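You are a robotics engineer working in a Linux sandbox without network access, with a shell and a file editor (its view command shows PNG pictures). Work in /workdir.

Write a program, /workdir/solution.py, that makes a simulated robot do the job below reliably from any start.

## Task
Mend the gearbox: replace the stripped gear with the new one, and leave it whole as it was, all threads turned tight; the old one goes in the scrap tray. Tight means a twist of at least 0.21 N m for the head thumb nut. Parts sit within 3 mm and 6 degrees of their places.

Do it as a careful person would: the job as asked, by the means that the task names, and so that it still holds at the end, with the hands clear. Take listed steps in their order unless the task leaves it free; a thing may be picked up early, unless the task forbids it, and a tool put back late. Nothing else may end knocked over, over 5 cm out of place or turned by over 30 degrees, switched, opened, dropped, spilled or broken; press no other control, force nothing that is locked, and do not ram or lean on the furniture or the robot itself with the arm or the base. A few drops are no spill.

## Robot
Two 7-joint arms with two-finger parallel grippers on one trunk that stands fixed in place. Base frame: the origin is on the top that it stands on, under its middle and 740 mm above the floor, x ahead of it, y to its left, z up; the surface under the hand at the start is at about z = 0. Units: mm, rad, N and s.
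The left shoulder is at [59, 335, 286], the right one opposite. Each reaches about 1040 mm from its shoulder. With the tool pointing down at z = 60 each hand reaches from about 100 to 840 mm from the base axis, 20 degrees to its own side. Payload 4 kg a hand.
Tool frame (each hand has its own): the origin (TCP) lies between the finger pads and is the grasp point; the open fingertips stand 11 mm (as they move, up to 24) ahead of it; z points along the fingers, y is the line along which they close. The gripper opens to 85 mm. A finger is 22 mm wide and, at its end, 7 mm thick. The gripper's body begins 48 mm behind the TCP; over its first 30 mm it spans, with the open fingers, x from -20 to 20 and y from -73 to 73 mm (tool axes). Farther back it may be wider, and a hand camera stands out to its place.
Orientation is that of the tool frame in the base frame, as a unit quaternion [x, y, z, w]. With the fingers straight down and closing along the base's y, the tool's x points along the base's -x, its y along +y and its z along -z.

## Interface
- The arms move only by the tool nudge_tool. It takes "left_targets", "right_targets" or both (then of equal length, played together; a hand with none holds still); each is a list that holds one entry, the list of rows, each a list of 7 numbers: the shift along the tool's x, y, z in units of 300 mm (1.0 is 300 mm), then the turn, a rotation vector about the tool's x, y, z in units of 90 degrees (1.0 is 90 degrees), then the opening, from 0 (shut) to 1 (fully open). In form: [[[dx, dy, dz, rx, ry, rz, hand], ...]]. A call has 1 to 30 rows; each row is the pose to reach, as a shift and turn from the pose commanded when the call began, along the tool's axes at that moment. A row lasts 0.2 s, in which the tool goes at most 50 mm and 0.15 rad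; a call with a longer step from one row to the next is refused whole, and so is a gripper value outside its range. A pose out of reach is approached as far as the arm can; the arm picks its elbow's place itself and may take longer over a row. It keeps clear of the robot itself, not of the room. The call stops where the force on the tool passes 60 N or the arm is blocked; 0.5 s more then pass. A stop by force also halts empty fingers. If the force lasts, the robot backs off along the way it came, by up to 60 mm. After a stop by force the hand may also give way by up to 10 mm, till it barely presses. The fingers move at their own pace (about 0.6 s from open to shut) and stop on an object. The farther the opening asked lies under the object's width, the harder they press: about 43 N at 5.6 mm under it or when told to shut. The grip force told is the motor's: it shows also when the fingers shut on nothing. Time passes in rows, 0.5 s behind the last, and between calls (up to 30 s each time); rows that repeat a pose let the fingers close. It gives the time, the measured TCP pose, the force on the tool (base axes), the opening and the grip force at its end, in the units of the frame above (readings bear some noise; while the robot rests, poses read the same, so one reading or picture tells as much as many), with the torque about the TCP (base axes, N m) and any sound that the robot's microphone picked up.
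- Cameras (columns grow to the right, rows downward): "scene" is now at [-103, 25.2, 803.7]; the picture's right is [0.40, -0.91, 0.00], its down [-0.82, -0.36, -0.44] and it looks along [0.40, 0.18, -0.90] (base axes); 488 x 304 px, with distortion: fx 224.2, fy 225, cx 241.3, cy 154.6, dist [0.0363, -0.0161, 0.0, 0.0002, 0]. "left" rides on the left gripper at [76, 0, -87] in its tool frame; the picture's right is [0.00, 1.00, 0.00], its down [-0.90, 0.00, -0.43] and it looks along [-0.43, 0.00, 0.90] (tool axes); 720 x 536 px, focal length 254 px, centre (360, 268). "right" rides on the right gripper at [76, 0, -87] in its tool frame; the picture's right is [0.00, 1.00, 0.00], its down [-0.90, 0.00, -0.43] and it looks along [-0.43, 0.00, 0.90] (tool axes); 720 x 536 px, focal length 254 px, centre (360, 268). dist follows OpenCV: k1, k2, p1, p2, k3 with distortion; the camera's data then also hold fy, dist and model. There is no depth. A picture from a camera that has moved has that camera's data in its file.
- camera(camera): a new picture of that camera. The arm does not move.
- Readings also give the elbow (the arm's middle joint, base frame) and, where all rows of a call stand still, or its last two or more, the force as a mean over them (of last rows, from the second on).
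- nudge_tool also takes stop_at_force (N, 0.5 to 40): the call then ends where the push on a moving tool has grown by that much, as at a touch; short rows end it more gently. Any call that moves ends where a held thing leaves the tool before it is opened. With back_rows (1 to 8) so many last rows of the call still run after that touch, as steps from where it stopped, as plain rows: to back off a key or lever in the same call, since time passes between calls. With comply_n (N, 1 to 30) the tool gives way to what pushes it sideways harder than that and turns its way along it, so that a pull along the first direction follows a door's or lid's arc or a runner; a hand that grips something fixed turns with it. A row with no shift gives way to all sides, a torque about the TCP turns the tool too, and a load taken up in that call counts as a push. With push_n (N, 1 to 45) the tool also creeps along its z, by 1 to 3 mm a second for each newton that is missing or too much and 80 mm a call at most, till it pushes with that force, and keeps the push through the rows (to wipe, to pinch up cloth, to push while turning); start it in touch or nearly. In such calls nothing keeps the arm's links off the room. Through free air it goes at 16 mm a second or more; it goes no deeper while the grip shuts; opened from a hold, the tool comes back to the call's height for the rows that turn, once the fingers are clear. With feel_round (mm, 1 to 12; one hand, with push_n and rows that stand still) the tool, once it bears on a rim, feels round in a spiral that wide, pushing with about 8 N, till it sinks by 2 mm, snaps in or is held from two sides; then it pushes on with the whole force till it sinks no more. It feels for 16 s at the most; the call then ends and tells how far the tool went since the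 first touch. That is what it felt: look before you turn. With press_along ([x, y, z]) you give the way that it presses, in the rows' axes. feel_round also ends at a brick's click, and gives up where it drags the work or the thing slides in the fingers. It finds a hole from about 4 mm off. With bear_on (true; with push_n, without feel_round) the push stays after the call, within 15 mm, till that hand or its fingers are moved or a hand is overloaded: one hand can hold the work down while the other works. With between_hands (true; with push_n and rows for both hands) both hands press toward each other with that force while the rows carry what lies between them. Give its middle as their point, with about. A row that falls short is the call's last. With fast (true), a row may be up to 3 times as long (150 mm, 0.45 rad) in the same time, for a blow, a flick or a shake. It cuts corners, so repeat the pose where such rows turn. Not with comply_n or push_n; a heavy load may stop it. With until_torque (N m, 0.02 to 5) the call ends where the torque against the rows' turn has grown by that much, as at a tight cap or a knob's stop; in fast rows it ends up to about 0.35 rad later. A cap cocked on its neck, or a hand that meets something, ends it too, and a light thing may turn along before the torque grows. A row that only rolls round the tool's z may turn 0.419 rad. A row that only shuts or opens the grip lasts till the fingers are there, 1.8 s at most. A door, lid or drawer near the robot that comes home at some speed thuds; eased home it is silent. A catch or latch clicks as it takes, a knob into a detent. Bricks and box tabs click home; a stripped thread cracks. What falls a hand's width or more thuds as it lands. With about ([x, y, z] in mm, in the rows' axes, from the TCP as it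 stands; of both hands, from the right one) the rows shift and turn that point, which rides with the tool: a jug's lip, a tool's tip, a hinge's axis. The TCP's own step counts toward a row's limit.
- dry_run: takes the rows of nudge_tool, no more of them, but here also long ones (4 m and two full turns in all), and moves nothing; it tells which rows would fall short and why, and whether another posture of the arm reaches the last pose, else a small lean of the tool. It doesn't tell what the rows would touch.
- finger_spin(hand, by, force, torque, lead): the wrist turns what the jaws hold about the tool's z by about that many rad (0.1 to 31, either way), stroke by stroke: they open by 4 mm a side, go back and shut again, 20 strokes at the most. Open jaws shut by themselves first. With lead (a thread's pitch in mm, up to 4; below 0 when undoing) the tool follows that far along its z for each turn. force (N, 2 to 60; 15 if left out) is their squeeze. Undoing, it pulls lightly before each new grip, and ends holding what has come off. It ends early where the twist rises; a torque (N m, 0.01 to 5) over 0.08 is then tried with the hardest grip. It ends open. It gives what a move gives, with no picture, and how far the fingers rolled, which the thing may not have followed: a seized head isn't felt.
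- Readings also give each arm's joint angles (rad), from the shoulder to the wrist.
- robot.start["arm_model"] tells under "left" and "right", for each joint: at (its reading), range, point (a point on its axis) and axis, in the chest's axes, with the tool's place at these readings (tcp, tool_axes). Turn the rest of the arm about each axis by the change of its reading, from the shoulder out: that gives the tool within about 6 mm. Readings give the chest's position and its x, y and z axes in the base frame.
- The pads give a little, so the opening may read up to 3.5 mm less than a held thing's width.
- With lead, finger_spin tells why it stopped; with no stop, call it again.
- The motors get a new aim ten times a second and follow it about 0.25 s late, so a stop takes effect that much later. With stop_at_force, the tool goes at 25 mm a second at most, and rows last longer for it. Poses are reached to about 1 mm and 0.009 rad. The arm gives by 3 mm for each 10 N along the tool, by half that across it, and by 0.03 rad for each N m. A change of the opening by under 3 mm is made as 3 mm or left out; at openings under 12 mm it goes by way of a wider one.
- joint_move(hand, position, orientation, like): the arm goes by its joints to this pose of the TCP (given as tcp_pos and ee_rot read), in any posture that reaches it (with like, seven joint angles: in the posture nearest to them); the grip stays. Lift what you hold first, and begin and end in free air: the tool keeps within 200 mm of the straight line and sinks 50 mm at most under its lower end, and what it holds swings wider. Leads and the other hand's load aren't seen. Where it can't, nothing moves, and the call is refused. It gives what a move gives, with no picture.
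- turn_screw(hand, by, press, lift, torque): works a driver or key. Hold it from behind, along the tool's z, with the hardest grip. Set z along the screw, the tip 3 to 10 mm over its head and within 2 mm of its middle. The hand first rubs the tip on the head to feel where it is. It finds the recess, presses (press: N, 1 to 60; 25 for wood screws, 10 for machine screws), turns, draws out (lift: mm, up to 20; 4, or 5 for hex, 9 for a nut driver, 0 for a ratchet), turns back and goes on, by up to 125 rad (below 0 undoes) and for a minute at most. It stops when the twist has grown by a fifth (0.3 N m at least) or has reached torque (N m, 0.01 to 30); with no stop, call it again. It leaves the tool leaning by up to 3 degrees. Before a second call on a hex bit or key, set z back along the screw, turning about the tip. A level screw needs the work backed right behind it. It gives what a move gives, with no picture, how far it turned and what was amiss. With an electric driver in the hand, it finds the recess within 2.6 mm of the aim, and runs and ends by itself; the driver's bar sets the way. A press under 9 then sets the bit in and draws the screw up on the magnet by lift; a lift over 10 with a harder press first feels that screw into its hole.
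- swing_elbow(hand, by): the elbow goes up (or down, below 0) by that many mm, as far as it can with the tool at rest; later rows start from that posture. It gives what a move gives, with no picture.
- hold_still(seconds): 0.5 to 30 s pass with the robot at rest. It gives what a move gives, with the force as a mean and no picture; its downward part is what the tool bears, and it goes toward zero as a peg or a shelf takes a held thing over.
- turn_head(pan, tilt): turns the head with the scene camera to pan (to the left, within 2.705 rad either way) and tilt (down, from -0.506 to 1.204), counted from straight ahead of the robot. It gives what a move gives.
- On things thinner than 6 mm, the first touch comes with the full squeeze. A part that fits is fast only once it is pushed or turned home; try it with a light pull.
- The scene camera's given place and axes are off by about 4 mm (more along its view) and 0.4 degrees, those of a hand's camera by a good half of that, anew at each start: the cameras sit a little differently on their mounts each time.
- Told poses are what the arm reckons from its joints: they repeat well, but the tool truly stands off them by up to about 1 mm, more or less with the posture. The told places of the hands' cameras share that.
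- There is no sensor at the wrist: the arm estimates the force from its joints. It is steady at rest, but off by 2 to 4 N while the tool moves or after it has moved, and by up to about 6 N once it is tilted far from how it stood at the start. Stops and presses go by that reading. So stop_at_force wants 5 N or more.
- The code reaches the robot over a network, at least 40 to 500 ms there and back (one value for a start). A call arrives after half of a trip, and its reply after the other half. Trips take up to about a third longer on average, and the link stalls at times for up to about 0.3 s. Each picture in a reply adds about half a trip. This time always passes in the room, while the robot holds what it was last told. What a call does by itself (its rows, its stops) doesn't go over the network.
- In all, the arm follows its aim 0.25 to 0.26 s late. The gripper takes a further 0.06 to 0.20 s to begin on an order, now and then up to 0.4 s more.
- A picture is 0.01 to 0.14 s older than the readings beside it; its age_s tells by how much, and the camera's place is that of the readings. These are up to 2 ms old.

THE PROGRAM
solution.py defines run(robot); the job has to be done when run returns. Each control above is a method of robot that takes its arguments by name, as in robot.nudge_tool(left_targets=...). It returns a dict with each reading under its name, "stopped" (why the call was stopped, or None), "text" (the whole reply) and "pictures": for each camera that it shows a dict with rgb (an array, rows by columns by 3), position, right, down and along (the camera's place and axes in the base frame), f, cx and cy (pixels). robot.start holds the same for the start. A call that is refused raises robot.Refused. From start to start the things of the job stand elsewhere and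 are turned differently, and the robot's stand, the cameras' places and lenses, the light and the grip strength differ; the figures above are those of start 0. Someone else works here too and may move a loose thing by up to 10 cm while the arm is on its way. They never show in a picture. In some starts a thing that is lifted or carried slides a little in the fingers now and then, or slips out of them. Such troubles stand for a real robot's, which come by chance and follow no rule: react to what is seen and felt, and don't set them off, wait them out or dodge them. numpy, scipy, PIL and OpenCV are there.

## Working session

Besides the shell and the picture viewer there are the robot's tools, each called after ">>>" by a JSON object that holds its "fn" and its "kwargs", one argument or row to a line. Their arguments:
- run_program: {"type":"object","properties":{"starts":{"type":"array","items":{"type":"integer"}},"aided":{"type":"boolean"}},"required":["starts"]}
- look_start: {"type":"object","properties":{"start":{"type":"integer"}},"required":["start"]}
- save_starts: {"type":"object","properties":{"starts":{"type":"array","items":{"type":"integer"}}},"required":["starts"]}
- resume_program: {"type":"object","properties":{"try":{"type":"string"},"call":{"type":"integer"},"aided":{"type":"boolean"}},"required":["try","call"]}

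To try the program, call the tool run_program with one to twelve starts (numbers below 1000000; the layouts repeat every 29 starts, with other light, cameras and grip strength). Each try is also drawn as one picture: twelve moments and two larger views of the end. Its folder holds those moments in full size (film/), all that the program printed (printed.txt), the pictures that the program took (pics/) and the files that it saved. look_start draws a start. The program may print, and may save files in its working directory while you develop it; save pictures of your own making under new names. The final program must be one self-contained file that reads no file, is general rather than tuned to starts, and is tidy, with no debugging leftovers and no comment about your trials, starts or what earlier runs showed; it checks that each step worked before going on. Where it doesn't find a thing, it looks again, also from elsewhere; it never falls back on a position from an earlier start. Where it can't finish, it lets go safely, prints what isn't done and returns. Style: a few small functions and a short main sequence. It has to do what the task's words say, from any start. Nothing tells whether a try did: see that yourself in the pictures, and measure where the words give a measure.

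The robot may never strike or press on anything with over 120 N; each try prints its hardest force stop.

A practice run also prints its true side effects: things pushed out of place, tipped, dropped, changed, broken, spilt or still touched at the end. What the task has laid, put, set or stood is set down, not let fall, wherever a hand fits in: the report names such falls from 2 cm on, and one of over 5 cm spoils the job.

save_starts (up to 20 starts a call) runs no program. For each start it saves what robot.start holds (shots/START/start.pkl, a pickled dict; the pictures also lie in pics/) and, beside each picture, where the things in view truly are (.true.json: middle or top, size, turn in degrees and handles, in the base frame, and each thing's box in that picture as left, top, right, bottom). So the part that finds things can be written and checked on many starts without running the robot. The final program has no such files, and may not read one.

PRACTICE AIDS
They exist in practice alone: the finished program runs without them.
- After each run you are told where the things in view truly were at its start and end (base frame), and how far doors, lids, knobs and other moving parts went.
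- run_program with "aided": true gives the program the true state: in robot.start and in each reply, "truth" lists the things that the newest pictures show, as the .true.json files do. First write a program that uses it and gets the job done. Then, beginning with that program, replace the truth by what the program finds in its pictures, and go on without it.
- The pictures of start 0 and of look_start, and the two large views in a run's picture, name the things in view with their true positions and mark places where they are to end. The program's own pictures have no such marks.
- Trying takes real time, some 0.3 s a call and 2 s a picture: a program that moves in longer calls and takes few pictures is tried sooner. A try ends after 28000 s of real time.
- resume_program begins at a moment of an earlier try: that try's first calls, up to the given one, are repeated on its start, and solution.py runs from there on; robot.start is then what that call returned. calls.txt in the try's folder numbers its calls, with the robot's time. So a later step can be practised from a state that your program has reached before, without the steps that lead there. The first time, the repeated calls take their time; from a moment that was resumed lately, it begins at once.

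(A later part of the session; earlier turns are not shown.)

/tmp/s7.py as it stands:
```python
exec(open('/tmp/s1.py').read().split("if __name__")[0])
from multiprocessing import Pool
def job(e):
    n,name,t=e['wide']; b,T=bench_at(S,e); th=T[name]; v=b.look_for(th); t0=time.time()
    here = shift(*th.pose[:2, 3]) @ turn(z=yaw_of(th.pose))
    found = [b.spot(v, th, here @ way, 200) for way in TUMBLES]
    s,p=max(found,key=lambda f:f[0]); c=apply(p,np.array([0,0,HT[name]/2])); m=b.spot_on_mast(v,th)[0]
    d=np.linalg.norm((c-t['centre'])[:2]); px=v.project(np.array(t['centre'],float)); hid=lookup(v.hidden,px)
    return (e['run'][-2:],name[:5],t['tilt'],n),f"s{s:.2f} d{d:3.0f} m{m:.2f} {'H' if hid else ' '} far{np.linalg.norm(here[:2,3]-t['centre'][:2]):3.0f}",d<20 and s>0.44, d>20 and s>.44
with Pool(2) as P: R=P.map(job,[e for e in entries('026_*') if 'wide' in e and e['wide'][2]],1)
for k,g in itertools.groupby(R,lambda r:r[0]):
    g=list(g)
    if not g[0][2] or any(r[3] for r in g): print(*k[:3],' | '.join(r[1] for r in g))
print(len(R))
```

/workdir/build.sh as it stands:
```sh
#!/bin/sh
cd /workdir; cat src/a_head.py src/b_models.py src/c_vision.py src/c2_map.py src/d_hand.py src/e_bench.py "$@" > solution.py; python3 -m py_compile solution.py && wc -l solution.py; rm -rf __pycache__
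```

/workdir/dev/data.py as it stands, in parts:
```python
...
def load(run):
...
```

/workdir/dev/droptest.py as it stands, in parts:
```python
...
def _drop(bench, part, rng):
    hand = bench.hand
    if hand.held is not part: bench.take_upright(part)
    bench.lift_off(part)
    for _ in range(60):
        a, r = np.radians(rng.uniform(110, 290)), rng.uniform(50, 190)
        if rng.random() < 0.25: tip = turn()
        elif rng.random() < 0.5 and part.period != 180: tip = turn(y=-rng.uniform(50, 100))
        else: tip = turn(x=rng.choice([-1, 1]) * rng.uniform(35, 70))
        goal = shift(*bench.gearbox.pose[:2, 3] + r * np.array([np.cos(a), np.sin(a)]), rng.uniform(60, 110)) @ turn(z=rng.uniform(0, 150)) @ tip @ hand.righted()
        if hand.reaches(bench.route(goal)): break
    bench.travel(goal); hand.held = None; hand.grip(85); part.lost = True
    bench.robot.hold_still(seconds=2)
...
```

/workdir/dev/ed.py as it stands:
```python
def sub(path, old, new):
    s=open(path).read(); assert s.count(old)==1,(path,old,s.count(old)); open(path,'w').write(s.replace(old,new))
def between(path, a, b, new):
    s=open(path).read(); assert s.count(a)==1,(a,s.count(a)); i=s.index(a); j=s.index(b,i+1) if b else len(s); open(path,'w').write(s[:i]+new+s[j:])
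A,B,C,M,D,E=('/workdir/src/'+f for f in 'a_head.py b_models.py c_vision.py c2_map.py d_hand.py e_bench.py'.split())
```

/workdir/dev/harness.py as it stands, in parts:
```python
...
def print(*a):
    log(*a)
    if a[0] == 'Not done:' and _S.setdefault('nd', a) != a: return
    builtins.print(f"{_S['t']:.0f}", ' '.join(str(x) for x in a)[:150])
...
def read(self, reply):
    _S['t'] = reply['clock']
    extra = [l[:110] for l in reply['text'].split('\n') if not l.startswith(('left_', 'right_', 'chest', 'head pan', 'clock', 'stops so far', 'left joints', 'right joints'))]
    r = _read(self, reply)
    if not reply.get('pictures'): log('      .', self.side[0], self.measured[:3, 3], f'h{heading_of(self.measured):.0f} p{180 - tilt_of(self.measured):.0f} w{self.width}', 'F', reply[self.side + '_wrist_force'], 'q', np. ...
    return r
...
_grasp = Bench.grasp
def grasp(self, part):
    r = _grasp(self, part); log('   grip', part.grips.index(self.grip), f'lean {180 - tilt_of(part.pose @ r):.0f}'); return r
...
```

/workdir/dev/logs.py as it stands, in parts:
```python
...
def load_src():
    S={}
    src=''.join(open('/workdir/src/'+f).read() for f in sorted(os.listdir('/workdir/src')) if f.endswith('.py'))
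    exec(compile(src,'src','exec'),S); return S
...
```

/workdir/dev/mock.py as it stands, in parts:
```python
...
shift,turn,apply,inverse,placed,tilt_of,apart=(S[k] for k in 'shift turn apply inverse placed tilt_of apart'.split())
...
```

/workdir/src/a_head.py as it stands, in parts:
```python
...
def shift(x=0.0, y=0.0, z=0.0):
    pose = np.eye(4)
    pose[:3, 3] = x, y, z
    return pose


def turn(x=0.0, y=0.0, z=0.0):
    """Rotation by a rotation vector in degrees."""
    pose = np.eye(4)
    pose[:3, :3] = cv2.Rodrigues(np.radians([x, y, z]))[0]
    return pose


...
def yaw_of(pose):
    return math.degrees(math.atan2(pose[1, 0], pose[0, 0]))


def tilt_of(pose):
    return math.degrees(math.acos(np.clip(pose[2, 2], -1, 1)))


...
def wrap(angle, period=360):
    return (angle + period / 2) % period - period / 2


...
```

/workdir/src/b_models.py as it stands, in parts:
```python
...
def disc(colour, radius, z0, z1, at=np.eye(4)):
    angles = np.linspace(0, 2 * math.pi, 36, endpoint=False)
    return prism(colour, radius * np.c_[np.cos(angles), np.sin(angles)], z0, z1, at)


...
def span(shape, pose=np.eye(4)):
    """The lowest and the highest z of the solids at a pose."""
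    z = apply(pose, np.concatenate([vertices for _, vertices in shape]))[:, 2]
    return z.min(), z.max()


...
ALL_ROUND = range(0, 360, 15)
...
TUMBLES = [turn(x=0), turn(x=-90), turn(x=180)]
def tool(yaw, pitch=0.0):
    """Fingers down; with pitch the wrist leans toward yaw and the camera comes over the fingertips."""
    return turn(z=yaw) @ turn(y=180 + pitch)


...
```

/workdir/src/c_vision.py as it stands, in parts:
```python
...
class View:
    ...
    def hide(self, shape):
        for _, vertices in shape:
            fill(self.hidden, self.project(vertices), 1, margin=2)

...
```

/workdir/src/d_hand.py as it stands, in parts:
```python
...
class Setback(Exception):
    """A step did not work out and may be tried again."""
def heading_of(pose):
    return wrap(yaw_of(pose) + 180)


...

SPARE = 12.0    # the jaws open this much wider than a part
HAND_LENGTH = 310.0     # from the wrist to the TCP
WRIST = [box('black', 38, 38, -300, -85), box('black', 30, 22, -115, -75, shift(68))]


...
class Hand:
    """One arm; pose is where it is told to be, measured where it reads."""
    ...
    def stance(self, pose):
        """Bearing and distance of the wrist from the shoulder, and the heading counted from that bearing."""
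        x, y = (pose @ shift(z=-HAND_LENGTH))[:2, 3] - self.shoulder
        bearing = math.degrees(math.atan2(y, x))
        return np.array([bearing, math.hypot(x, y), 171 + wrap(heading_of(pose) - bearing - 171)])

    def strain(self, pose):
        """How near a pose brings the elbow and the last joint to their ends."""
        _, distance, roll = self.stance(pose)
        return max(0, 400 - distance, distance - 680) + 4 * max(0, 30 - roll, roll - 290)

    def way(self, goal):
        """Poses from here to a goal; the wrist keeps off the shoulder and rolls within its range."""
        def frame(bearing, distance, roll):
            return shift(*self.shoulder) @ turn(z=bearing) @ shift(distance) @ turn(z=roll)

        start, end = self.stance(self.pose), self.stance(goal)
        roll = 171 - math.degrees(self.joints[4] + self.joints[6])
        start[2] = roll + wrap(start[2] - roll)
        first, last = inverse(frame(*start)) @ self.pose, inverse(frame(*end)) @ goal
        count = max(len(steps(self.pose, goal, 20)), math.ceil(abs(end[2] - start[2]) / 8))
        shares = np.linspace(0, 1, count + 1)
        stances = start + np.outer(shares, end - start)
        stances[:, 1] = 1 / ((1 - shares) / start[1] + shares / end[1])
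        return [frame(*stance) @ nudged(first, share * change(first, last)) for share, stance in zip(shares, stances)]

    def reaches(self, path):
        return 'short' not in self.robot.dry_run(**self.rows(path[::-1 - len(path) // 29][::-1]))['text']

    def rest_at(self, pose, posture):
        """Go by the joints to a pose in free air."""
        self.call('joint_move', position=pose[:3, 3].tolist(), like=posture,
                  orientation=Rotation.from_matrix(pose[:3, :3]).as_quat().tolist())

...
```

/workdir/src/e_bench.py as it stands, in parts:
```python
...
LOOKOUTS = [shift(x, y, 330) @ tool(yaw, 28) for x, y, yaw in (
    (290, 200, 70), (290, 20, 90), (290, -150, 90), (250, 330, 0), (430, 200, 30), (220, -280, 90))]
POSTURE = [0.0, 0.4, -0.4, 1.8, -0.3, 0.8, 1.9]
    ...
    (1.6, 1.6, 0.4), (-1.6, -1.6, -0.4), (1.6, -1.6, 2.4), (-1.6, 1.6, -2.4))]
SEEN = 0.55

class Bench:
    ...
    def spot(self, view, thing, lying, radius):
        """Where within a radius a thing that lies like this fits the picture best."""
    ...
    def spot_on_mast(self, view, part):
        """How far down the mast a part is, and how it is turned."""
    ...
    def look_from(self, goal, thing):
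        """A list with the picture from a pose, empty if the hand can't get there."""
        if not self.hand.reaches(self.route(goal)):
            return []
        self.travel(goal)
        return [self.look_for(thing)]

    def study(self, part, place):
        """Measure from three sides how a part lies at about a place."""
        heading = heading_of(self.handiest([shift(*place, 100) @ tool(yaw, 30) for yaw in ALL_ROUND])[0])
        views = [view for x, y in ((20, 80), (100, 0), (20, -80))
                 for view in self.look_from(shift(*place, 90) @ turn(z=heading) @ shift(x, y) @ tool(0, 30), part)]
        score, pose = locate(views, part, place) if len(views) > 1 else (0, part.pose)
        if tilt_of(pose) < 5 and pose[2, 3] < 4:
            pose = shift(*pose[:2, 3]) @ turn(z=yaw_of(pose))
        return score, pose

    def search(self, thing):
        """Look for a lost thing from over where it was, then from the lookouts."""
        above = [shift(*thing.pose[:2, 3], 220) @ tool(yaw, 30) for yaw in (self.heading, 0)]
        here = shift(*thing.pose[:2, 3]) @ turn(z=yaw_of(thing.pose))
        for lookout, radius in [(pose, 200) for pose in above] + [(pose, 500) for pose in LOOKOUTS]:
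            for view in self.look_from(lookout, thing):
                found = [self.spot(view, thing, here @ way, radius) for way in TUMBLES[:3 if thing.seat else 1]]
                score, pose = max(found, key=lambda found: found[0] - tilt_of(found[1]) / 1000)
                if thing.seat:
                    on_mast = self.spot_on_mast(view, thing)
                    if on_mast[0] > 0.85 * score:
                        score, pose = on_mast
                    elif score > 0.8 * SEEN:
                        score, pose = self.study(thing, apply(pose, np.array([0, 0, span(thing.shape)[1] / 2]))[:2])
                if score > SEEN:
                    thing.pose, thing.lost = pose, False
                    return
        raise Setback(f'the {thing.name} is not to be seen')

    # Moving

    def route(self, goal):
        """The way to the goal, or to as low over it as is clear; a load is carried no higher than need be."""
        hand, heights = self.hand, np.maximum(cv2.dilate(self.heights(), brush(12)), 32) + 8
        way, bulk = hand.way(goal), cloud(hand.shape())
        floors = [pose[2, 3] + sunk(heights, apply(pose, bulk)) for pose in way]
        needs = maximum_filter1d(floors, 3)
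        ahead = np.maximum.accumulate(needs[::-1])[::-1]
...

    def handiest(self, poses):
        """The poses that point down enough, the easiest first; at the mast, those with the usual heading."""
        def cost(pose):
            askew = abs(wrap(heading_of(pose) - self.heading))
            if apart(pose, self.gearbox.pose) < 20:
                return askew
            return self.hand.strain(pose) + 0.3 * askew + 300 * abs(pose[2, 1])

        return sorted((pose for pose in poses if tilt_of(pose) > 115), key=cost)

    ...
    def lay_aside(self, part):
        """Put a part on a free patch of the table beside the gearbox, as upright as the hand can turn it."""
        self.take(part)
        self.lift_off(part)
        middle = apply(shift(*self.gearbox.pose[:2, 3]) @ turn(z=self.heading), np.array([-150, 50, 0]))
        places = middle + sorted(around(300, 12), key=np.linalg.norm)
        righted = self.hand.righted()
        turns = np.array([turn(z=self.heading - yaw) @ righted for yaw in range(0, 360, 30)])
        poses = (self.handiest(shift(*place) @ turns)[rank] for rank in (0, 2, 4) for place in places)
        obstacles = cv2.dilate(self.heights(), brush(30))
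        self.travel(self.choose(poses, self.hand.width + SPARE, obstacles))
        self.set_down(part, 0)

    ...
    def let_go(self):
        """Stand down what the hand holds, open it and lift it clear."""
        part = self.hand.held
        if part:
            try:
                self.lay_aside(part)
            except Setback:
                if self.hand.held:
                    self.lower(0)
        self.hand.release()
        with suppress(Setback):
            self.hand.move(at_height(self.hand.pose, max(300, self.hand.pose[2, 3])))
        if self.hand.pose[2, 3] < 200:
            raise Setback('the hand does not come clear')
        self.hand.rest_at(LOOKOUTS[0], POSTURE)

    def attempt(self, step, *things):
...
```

```bash
cd /workdir; cat dev/mock.py; cat dev/logs.py; cat /tmp/s1.py
```

```text
"""Kinematic stand-in for smoke tests only."""
import sys,os,pickle,numpy as np,cv2
from scipy.spatial.transform import Rotation
S={}; exec(compile(open('/workdir/solution.py').read(),'solution.py','exec'),S) if (os.makedirs('/tmp/mock',exist_ok=True) or os.chdir('/tmp/mock') or 1) else 0
shift,turn,apply,inverse,placed,tilt_of,apart=(S[k] for k in 'shift turn apply inverse placed tilt_of apart'.split())
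RGB=dict(background=(150,150,150),red=(190,25,20),green=(70,170,90),blue=(10,40,140),brass=(210,165,55),tan=(205,185,150),black=(18,18,20),steel=(165,167,170),hole=(40,40,40))
CAM=np.eye(4); CAM[:3]=np.array([[0,1,0],[-0.902,0,-0.4317],[-0.4317,0,0.902],[76,0,-87]]).T
class Refused(Exception): pass
class Mock:
    Refused=Refused
    def __init__(s,events=()):
        s.T=dict(left=shift(420,190,330)@S['tool'](0),right=shift(420,-190,380)@S['tool'](0)); s.w=dict(left=85.,right=85.); s.t=0; s.held={}; s.spins=0; s.events=list(events)
        s.M=shift(315,-90)@turn(z=-90); s.tray=shift(265,282)@turn(z=20)
        s.P=[S['make_gear']('stripped gear','tan'),*S['make_stack'](),S['make_gear']('new gear','green')]
        for p in s.P: p.pose=s.M@shift(z=p.seat)
        s.P[-1].pose=shift(200,80); s.P[5].seat=136
        s.start=s.reply(); s.start['pictures']={k:s.pic(k) for k in s.T}; s.start['arm_model']={k:dict(point=[[60,y,-128],[59,y,0]]) for k,y in(('left',330),('right',-330))}
    def reply(s,text='',stopped=None):
        r=dict(text=text,stopped=stopped,clock=s.t,pictures={})
        for k,T in s.T.items():
            r.update({k+'_tcp_pos':T[:3,3].round(1).tolist(),k+'_ee_rot':Rotation.from_matrix(T[:3,:3]).as_quat().tolist(),k+'_gripper_width':s.w[k],k+'_wrist_force':[0,0,0],k+'_joint angles':[0]*6+[np.radians(S['wrap'](110-S['heading_of'](T)))]})
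        return r
    def pic(s,k):
        C=s.T[k]@CAM; im=np.full((1072,1440,3),215,np.uint8); sol=placed(S['FRAME'],s.M)+placed(S['TRAY_WALLS'],s.tray)+[S['box']('black',100,200,0,1,shift(520,0)),S['box']('brass',100,100,0,20,shift(320,-470))]
        for p in s.P: sol+=[(c,v) for c,v in placed(p.shape,p.pose) if np.ptp(v[:,2])>0.01 or v[0,2]>apply(p.pose,S['cloud'](p.shape))[:,2].mean()]
        for c,v in sorted(sol,key=lambda x:round(x[1][:,2].max(),2))+placed(S['jaws'](s.w[k]),s.T[k]):
            q=apply(inverse(C),v)
            if q[:,2].max()>1: S['fill'](im,(q[:,:2]/np.maximum(q[:,2:],1)*254.2+[360,268])*2-0.5,RGB[c])
        return dict(rgb=cv2.resize(im,(720,536),interpolation=cv2.INTER_AREA),right=C[:3,0],down=C[:3,1],along=C[:3,2],position=C[:3,3],f=254.2,cx=360.,cy=268.)
    def camera(s,camera): return dict(pictures={camera:s.pic(camera.replace('scene','left'))})
    def floor(s,p): return p.seat if apart(p.pose,s.M)<1.6 else 142 if apart(p.pose,s.M)<10 else 4 if apart(p.pose,s.tray)<30 else 0
    def low(s,p): return min(v[:,2].min() for c,v in placed(p.shape,p.pose))
    def setw(s,k,w):
        if k in s.held:
            if w<s.w[k]+1: return
            p,_=s.held.pop(k)
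            if not any(q is p for q,_ in s.held.values()):
                if s.low(p)-s.floor(p)>6: print('MOCK: dropped',p.name,s.low(p))
                if tilt_of(p.pose)<80: p.pose=shift(*p.pose[:2,3],s.floor(p))@turn(z=S['yaw_of'](p.pose))
        elif w<s.w[k]:
            tip=s.T[k][:3,3]; c=[]
            for p in s.P:
                q=apply(inverse(s.T[k]),np.concatenate([v for c_,v in placed(p.shape,p.pose)]+[apply(p.pose,S['cloud'](p.shape,2))])); q=q[(abs(q[:,0])<11)&(q[:,2]<S['tip_ahead'](p.grips[0].width))&(q[:,2]>-15)&(abs(q[:,1])<s.w[k]/2+1)]
                if len(q)>5: c.append((p.pose[2,3],p,np.ptp(q[:,1])))
            if c:
                _,p,ww=max(c,key=lambda x:x[0]); ww=min((g.width for g in p.grips),key=lambda x:abs(x-ww))
                if w<ww: s.held[k]=p,inverse(s.T[k])@p.pose; s.w[k]=ww; return
        s.w[k]=w
    def nudge_tool(s,stop_at_force=None,**kw):
        k='left' if 'left_targets' in kw else 'right'; rows=kw[k+'_targets'][0]; T0=s.T[k]; assert 1<=len(rows)<=30; last=T0
        for r in rows:
            T=T0@shift(*np.array(r[:3])*300)@turn(*np.array(r[3:6])*90); d=S['change'](last,T); last=T; s.t+=0.2
            if np.linalg.norm(d[:3])>50 or np.linalg.norm(d[3:])>8.59 or not 0<=r[6]<=1: raise AssertionError(('row',d,r))
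            s.T[k]=T; s.setw(k,r[6]*85)
            if k in s.held:
                p,o=s.held[k]; p.pose=T@o; g=s.floor(p)-s.low(p)
                if g>0 and d[2]<0 and stop_at_force: s.T[k]=shift(z=g)@T; p.pose=s.T[k]@o; return s.reply('changed by as much','force')
                for e in s.events:
                    if e[0]==p.name and e[1](p,s):
                        s.events.remove(e); del s.held[k]; s.w[k]=0; p.pose=e[2](p,s); print('MOCK: slip',p.name); return s.reply('left the tool','the held thing left the tool')
        s.t+=0.5; return s.reply()
    def dry_run(s,**kw): return dict(text='every row is in reach')
    def hold_still(s,seconds): return s.reply()
    def joint_move(s,hand,position,orientation,like=None):
        s.T[hand]=shift(*position)@turn(*Rotation.from_quat(orientation).as_rotvec(degrees=True))
        if hand in s.held: s.held[hand][0].pose=s.T[hand]@s.held[hand][1]
        return s.reply()
    def finger_spin(s,hand,by,force,lead,torque=None):
        s.spins+=1; n=s.P[5]; dz=shift(z=-2*np.sign(by)); s.T[hand]=dz@s.T[hand]; n.pose=dz@n.pose
        if s.spins%3: return s.reply('fingers rolled: 15.7')|{'fingers rolled':15.7}
        if by<0: s.setw(hand,0)
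        return s.reply('fingers rolled: 6.5\n'+('it has come off its thread and is still held' if by<0 else 'rose to the torque'))|{'fingers rolled':6.5}
def drop(name,way=None,d=130):
    return name,lambda p,s:apart(p.pose,s.M)>d,lambda p,s:shift(200,-250)@turn(z=40)@(np.eye(4) if way is None else shift(z=-S['span'](p.shape,S['TUMBLES'][way])[0])@S['TUMBLES'][way])
if __name__=='__main__':
    m=Mock(eval(sys.argv[1]) if len(sys.argv)>1 else ()); S['run'](m)
    print('t',round(m.t),[(p.name[:6],S['change'](m.M@shift(z=p.seat),p.pose).round(0).tolist()) for p in m.P])
import pickle,glob,numpy as np,cv2,sys,os
def load_src():
    S={}
    src=''.join(open('/workdir/src/'+f).read() for f in sorted(os.listdir('/workdir/src')) if f.endswith('.py'))
    exec(compile(src,'src','exec'),S); return S
def entries(pat):
    for f in sorted(glob.glob(f'/workdir/runs/{pat}/log.pkl')):
        L,cl=pickle.load(open(f,'rb'))
        for i,e in enumerate(L):
            e['run']=f.split('/')[-2]; e['i']=i; e['clutter']=cl; yield e
def rgb(e): return cv2.imdecode(e['pic']['rgb'],1)
def view(S,e):
    p=dict(e['pic']); p['rgb']=rgb(e)
    return S['View'](p,e['mount'],S['placed'](S['jaws'](e['width']),e['tool']))
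def truth(e,name):
    for t in e['truth']:
        if t['name'].endswith(name) and 'centre' in t: return t
def montage(tiles,n,path):
    h,w=tiles[0].shape[:2]; tiles=tiles+[np.zeros_like(tiles[0])]*(-len(tiles)%n)
    cv2.imwrite(path,np.vstack([np.hstack(tiles[i:i+n]) for i in range(0,len(tiles),n)])[...,::-1])
def crop(im,c,r,size,text=''):
    t=cv2.resize(cv2.getRectSubPix(im,(int(2*r),int(2*r)),(float(c[0]),float(c[1]))),(size,size),interpolation=cv2.INTER_CUBIC)
    cv2.putText(t,text,(2,10),0,0.35,(255,0,255),1); return t
HT = {'new gear': 23, 'stripped gear': 23, 'bearing block': 12, 'swash plate': 18, 'rotor head': 30, 'shaft collar': 14, 'thumb nut': 13, 'scrap tray': 26}
def things(S):
    return {t.name:t for t in [S['make_gear']('stripped gear','tan'),S['make_gear']('new gear','green'),*S['make_stack'](),S['Thing']('scrap tray',S['TRAY'],90)]}
def true_pose(S,e,name):
    t=truth(e,name)
    if t is None or t['tilt']>3: return None
    return S['shift'](*t['centre'])@S['turn'](z=t['yaw'])@S['shift'](0,5*(name=='swash plate'),-HT[name]/2)
def bench_at(S,e):
    class H0:
        held=None
        def look(self): return view(S,e)
    b=S['Bench'].__new__(S['Bench']); b.hand=H0(); T=things(S); b.old,b.new,b.tray=T['stripped gear'],T['new gear'],T['scrap tray']
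    b.stack=[T[n] for n in ('bearing block','shaft collar','swash plate','rotor head','thumb nut')]; b.built=[b.old,*b.stack]
    b.gearbox=T['gearbox']=S['Thing']('gearbox',S['PLATE'],360); b.clutter=e['clutter']
    for n,t in T.items():
        p,t.lost=e['state'][n]; t.pose=None if p is None else p.copy()
    if e['held']: b.hand.held=T[e['held']]
    return b,T
import sys,time,itertools; sys.path.insert(0,'/workdir/dev')
from logs import *
S=load_src(); globals().update({k:v for k,v in S.items() if k not in globals()})
np.set_printoptions(precision=0,suppress=True,linewidth=200)
def samples(pat='026_*'):
    g={}
    for e in entries(pat):
        if 'study' in e: g.setdefault((e['run'],e['study'][0]),[]).append(e)
    for k,es in g.items():
        name,place=es[0]['study'][1:3]
        t=next((truth(e,name) for e in es if truth(e,name)),None) or (es[0]['study'][3:] or [None])[0]
        if t: yield k,name,place,t,es
def views_of(es,name):
    out=[]
    for e in es:
        b,T=bench_at(S,e); out.append(b.look_for(T[name]))
    return out,T[name]
def err(name,pose,t):
    c=apply(pose,np.array([0,-5*(name=='swash plate'),HT[name]/2])); tl=tilt_of(pose); tt=t['tilt']
    if name in('thumb nut','shaft collar','bearing block'): tl,tt=min(tl,180-tl),min(tt,180-tt)
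    d=c-t['centre']
    if name=='swash plate': d=min((apply(pose@turn(z=a),np.array([0,-5,9]))-t['centre'] for a in (0,120,240)),key=np.linalg.norm)
    return d,tl-tt
if __name__=='__main__':
    tiles=[]
    for k,name,place,t,es in samples():
        e=es[min(1,len(es)-1)]; v=view(S,e); c=v.project(np.array(t['centre'],float))
        tiles.append(crop(rgb(e),c,75,150,f"{k[0][-2:]} {name[:5]} t{t['tilt']} n{len(es)}"))
    montage(tiles,10,'/workdir/m.png'); print(len(tiles))
```

```bash
cd /workdir; cp -r src old/src027pre; python3 - <<'EOF'
exec(open('/workdir/dev/ed.py').read())
between(E,"    def search(self, thing):","    # Moving",'''    def search(self, thing):
        """Look for a lost thing from over where it was, then from the lookouts."""
        above = [(shift(*thing.pose[:2, 3], 220) @ tool(yaw, 30), 200) for yaw in (self.heading, 0)]
        here, doubts = shift(*thing.pose[:2, 3]) @ turn(z=yaw_of(thing.pose)), []
        for lookout, radius in above + [(pose, 500) for pose in LOOKOUTS]:
            for view in self.look_from(lookout, thing):
                view.hide([disc('steel', 15, 0, 15, shift(*pose[:2, 3])) for _, pose in doubts])
                found = [self.spot(view, thing, here @ way, radius) for way in TUMBLES[:3 if thing.seat else 1]]
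                score, pose = max(found, key=lambda found: found[0] - tilt_of(found[1]) / 1000)
                if thing.seat:
                    on_mast = self.spot_on_mast(view, thing)
                    if on_mast[0] > max(SEEN, 0.85 * score):
                        score, pose = on_mast
                    elif score > GLIMPSED:
                        score, pose = self.study(thing, (pose @ shift(z=span(thing.shape)[1] / 2))[:2, 3])
                        doubts.append((score, pose))
                if score > SEEN:
                    thing.pose, thing.lost = pose, False
                    return
        raise Setback(f'the {thing.name} is not to be seen')

''')
sub(E,"SEEN = 0.55","GLIMPSED, SEEN = 0.3, 0.55")
EOF
cat /tmp/s6.py; OMP_NUM_THREADS=1 timeout 550 python3 /tmp/s7.py
```

```text
exec(open('/tmp/s1.py').read().split("if __name__")[0])
from multiprocessing import Pool
def job(a):
    k,name,place,t,es=a
    views,th=views_of(es[:3],name); t0=time.time(); s,p=locate(views,th,place)
    d,dt=err(name,p,t); bad=np.abs(d).max()>3 or abs(dt)>5
    return bad,f"{'BAD' if bad else '   '} {k[0][-2:]} {name[:5]} t{t['tilt']:3d} s{s:.2f} d{d} dt{dt:.0f} t{tilt_of(p):.0f} {time.time()-t0:.0f}s"
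with Pool(2) as P: R=P.map(job,list(samples(*sys.argv[1:])),1)
for b,l in sorted(R,key=lambda r:r[1][7:12]):
    if b or float(l.split(' s')[-1][:4] if ' s0' not in l and ' s1' not in l else l[l.index(' s0' if ' s0' in l else ' s1')+2:][:4])<0.8 or 'rotor' in l or 'thumb' in l: print(l)
print(sum(b for b,_ in R),len(R))
70 thumb 180 s0.54 d302 m0.43   far326 | s0.69 d299 m0.22 H far326
72 new g 22 s0.43 d  4 m0.01   far 20 | s0.55 d  4 m0.01   far 20
74 strip 25 s0.34 d  4 m0.04   far 43 | s0.46 d  9 m0.03   far 43
75 new g 21 s0.41 d  5 m0.01   far 24 | s0.33 d  4 m0.02   far 24
80 thumb 90 s0.68 d174 m0.46   far 44 | s0.75 d226 m0.18   far 44
81 new g 17 s0.40 d  2 m0.01   far 22 | s0.41 d  3 m0.00   far 22
92
```

```bash
cd /workdir; python3 - <<'EOF'
exec(open('/workdir/dev/ed.py').read())
between(D,"    def strain(self, pose):","    def way(self",'''    def strain(self, pose):
        """How near a pose brings the elbow and the last joint to their ends, and the wrist to the trunk."""
        _, distance, roll = self.stance(pose)
        behind = max(0, 190 - (pose @ shift(z=-HAND_LENGTH))[0, 3])
        return max(0, 400 - distance, 5 * (distance - 680)) + 4 * max(0, 30 - roll, roll - 290) + 3 * behind

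''')
sub(D,"SPARE = 12.0    # the jaws open this much wider than a part\nHAND_LENGTH = 310.0     # from the wrist to the TCP\n",
"SPARE = 12.0            # the jaws open this much wider than a part\nHAND_LENGTH = 310.0     # from the wrist to the TCP\nMOST_STRAIN = 130.0\n")
sub(E,"return sorted((pose for pose in poses if tilt_of(pose) > 115), key=cost)","return sorted((pose for pose in poses if tilt_of(pose) > 115 and self.hand.strain(pose) < MOST_STRAIN), key=cost)")
sub(E,"        if not self.hand.reaches(self.route(goal)):\n            return []","        if self.hand.strain(goal) > MOST_STRAIN or not self.hand.reaches(self.route(goal)):\n            return []")
EOF
cat > /tmp/t1.py <<'EOF'
import sys; sys.path.insert(0,'/workdir/dev')
from logs import *
S=load_src(); globals().update({k:v for k,v in S.items() if k not in globals()})
h=Hand.__new__(Hand); h.shoulder=np.array([59,335.])
print([round(h.strain(p)) for p in LOOKOUTS])
for x,y in ((265,-90),(265,-140),(315,-90),(315,-140)):
    print(x,y,[round(h.strain(shift(x,y,195)@tool(a,p))) for a,p in ((90,30),(0,0),(110,0),(215,0),(90,0))])
import json,glob
for f in sorted(glob.glob('/workdir/shots/*/pics/*scene.true.json'))[:0]: print(f)
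for y in range(450,-451,-75):
    print(f'{y:5d}',' '.join(f"{min(h.strain(shift(x,y,10)@tool(a,30)) for a in ALL_ROUND):4.0f}/{sum(h.strain(shift(x,y,10)@tool(a,30))<130 for a in ALL_ROUND):2d}" for x in range(50,651,60)))
EOF
python3 /tmp/t1.py; ls shots | head -40; ls shots/0 shots/0/pics
```

```text
[119, 114, 0, 180, 0, 0]
265 -90 [60, 0, 0, 0, 0]
265 -140 [19, 0, 0, 0, 0]
315 -90 [28, 0, 0, 0, 0]
315 -140 [0, 0, 0, 0, 0]
  450  339/ 0  258/ 0  156/ 0   80/ 4   21/ 7    0/12    0/16    0/21    0/21    0/20    0/16
  375  459/ 0  285/ 0  183/ 0  116/ 2   46/ 6    0/12    0/14    0/18    0/21    0/21    0/17
  300  308/ 0  262/ 0  182/ 0  110/ 2   51/ 6    0/12    0/15    0/19    0/21    0/20    0/17
  225  194/ 0  174/ 0  130/ 0   83/ 5   31/ 7    0/12    0/16    0/21    0/21    0/20    0/17
  150  126/ 1   98/ 4   72/ 5   27/ 7    0/11    0/14    0/17    0/21    0/21    0/19    0/16
   75   57/ 4   15/ 6    2/ 7    0/ 9    0/12    0/17    0/21    0/21    0/20    0/17    0/14
    0    0/ 5    0/ 8    0/10    0/10    0/13    0/21    0/21    0/21    0/18    0/15    0/13
  -75    0/ 6    0/ 9    0/11    0/12    0/17    0/21    0/20    0/18    0/15    0/12    0/10
 -150    0/ 7    0/ 9    0/12    0/12    0/17    0/18    0/17    0/14    0/13    0/11    0/ 8
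 -225    0/ 7    0/ 9    0/ 9    0/10    0/13    0/15    0/13    0/12    0/10    0/ 8    0/ 5
 -300    0/ 5    0/ 7    0/ 7    0/ 8    0/ 9    0/12    0/11    0/ 9    0/ 7    0/ 4  163/ 0
 -375   17/ 3    0/ 5    0/ 5    0/ 7    0/ 8    0/ 8    0/ 7    0/ 5   87/ 2  265/ 0  448/ 0
 -450  105/ 1    7/ 3    0/ 3    0/ 5    0/ 5   15/ 4  130/ 1  256/ 0  402/ 0  566/ 0  745/ 0
0
1
10
11
12
13
14
15
16
17
18
19
2
20
21
22
23
24
25
26
27
28
3
33
4
5
6
7
8
9
shots/0:
pics
start.pkl

shots/0/pics:
000_left.json
000_left.png
000_left.true.json
000_right.json
000_right.png
000_right.true.json
000_scene.json
000_scene.png
000_scene.true.json
```

```bash
cd /workdir; cat >> /tmp/t1.py <<'EOF'
print()
rows=[]
for s in range(29):
    seen={}
    for f in glob.glob(f'/workdir/shots/{s}/pics/*.true.json'):
        d=json.load(open(f)); d=d if isinstance(d,list) else d.get('things',d)
        for t in d:
            if 'centre' in t: seen[t['name']]=t['centre']
    out=[]
    for n,c in seen.items():
        if 'tray' in n or 'new' in n: out.append(f"{n[:3]} {c[0]:.0f},{c[1]:.0f} st{min(h.strain(shift(*c[:2],10)@tool(a,30)) for a in ALL_ROUND):.0f}")
    rows.append(f"{s} "+' '.join(sorted(out)))
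print(' | '.join(rows))
print([round(h.strain(shift(x,y,330)@tool(a,28))) for x,y,a in ((250,330,30),(270,330,30),(280,330,25))])
EOF
python3 /tmp/t1.py | tail -2
```

```text
0 new 142,-9 st0 scr 265,282 st75 | 1 new 116,78 st15 scr 221,270 st113 | 2 new 193,65 st0 scr 253,325 st93 | 3 new 166,-13 st0 scr 219,324 st132 | 4 new 167,193 st108 scr 315,352 st29 | 5 new 158,120 st44 scr 241,279 st99 | 6 new 172,34 st0 scr 288,285 st53 | 7 new 195,69 st0 scr 248,261 st79 | 8 new 234,67 st0 scr 257,293 st85 | 9 new 237,63 st0 scr 288,229 st36 | 10 new 245,86 st0 scr 299,307 st41 | 11 new 216,14 st0 scr 326,263 st3 | 12 new 212,51 st0 scr 245,278 st94 | 13 new 256,74 st0 scr 227,286 st116 | 14 new 161,-18 st0 scr 205,278 st136 | 15 new 141,47 st0 scr 341,256 st0 | 16 new 116,214 st157 | 17 new 165,130 st51 scr 240,301 st100 | 18 new 214,59 st0 scr 301,248 st24 | 19 new 150,31 st0 scr 346,269 st1 | 20 new 249,116 st0 scr 409,270 st0 | 21 new 231,13 st0 scr 201,181 st76 | 22 new 250,57 st0 scr 397,270 st0 | 23 new 254,78 st0 scr 253,282 st88 | 24 new 396,221 st0 scr 219,294 st122 | 25 new 213,75 st0 | 26 new 212,100 st11 | 27 new 251,88 st0 scr 234,291 st108 | 28 new 293,164 st0 scr 347,352 st4
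[124, 102, 99]
```

```bash
cd /workdir; python3 - <<'EOF'
exec(open('/workdir/dev/ed.py').read())
sub(D,"5 * (distance - 680)) + 4 * max(0, 30 - roll, roll - 290) + 3 * behind","10 * (distance - 680)) + 4 * max(0, 30 - roll, roll - 290) + 6 * behind")
sub(D,"MOST_STRAIN = 130.0","MOST_STRAIN = 250.0")
sub(E,"""        poses = (self.handiest(shift(*place) @ turns)[rank] for rank in (0, 2, 4) for place in places)
""","""        poses = (pose for rank in (0, 2, 4) for place in places
                 for pose in self.handiest(shift(*place) @ turns)[rank:rank + 1])
""")
sub(E,"""        heading = heading_of(self.handiest([shift(*place, 100) @ tool(yaw, 30) for yaw in ALL_ROUND])[0])
        views = [view for x, y in ((20, 80), (100, 0), (20, -80))
                 for view in self.look_from(shift(*place, 90) @ turn(z=heading) @ shift(x, y) @ tool(0, 30), part)]
""","""        rounds = [[shift(*place, 90) @ turn(z=yaw) @ shift(x, y) @ tool(0, 30) for x, y in ((20, 80), (100, 0), (20, -80))]
                  for yaw in ALL_ROUND]
        goals = min(rounds, key=lambda goals: sum(map(self.effort, goals)))
        views = [view for goal in goals for view in self.look_from(goal, part)]
""")
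between(E,"    def handiest(self, poses):","    def grasp(self",'''    def effort(self, pose):
        """How awkward a pose of the tool is; at the mast, only how far it is off the usual heading."""
        askew = abs(wrap(heading_of(pose) - self.heading))
        if apart(pose, self.gearbox.pose) < 20:
            return askew
        return self.hand.strain(pose) + 0.3 * askew + 300 * abs(pose[2, 1])

    def handiest(self, poses):
        """The poses that point down enough and suit the arm, the easiest first."""
        return sorted((pose for pose in poses if tilt_of(pose) > 115 and self.hand.strain(pose) < MOST_STRAIN),
                      key=self.effort)

''')
sub(E,"""        if self.hand.pose[2, 3] < 200:
            raise Setback('the hand does not come clear')
        self.hand.rest_at(LOOKOUTS[0], POSTURE)
""","""        if self.hand.pose[2, 3] < 200:
            raise Setback('the hand does not come clear')
        self.hand.rest_at(min(LOOKOUTS[:3], key=lambda pose: apart(pose, self.hand.pose)), POSTURE)
""")
sub('/workdir/dev/droptest.py',"if hand.reaches(bench.route(goal)): break","if hand.strain(goal) < 60 and hand.reaches(bench.route(goal)): break")
sub('/workdir/dev/droptest.py',"for _ in range(60):","for _ in range(300):")
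EOF
./build.sh && OMP_NUM_THREADS=1 timeout 300 python3 dev/mock.py; ./build.sh dev/harness.py dev/droptest.py; ls runs | tail -15
```

```text
1125 solution.py
The gearbox is mended.
t 281 [('stripp', [-50.0, 372.0, -28.0, 0.0, 0.0, -45.0]), ('bearin', [-0.0, -0.0, 0.0, 0.0, 0.0, 0.0]), ('shaft ', [-0.0, -0.0, 0.0, 0.0, 0.0, -0.0]), ('swash ', [-0.0, -0.0, 0.0, 0.0, 0.0, -0.0]), ('rotor ', [0.0, -0.0, 0.0, 0.0, 0.0, 0.0]), ('thumb ', [-0.0, 0.0, -6.0, 0.0, 0.0, 0.0]), ('new ge', [0.0, -0.0, 0.0, -0.0, -0.0, -165.0])]
1245 solution.py
025_start67
025_start68
025_start69
026_start70
026_start71
026_start72
026_start73
026_start74
026_start75
026_start76
026_start77
026_start78
026_start79
026_start80
026_start81
```

```bash
cd /workdir; python3 - <<'EOF'
exec(open('/workdir/dev/ed.py').read())
sub(E,"self.hand.rest_at(min(LOOKOUTS[:3], key=lambda pose: apart(pose, self.hand.pose)), POSTURE)","self.hand.rest_at(LOOKOUTS[0], POSTURE)")
EOF
./build.sh dev/harness.py dev/droptest.py
```

```text
1245 solution.py
```

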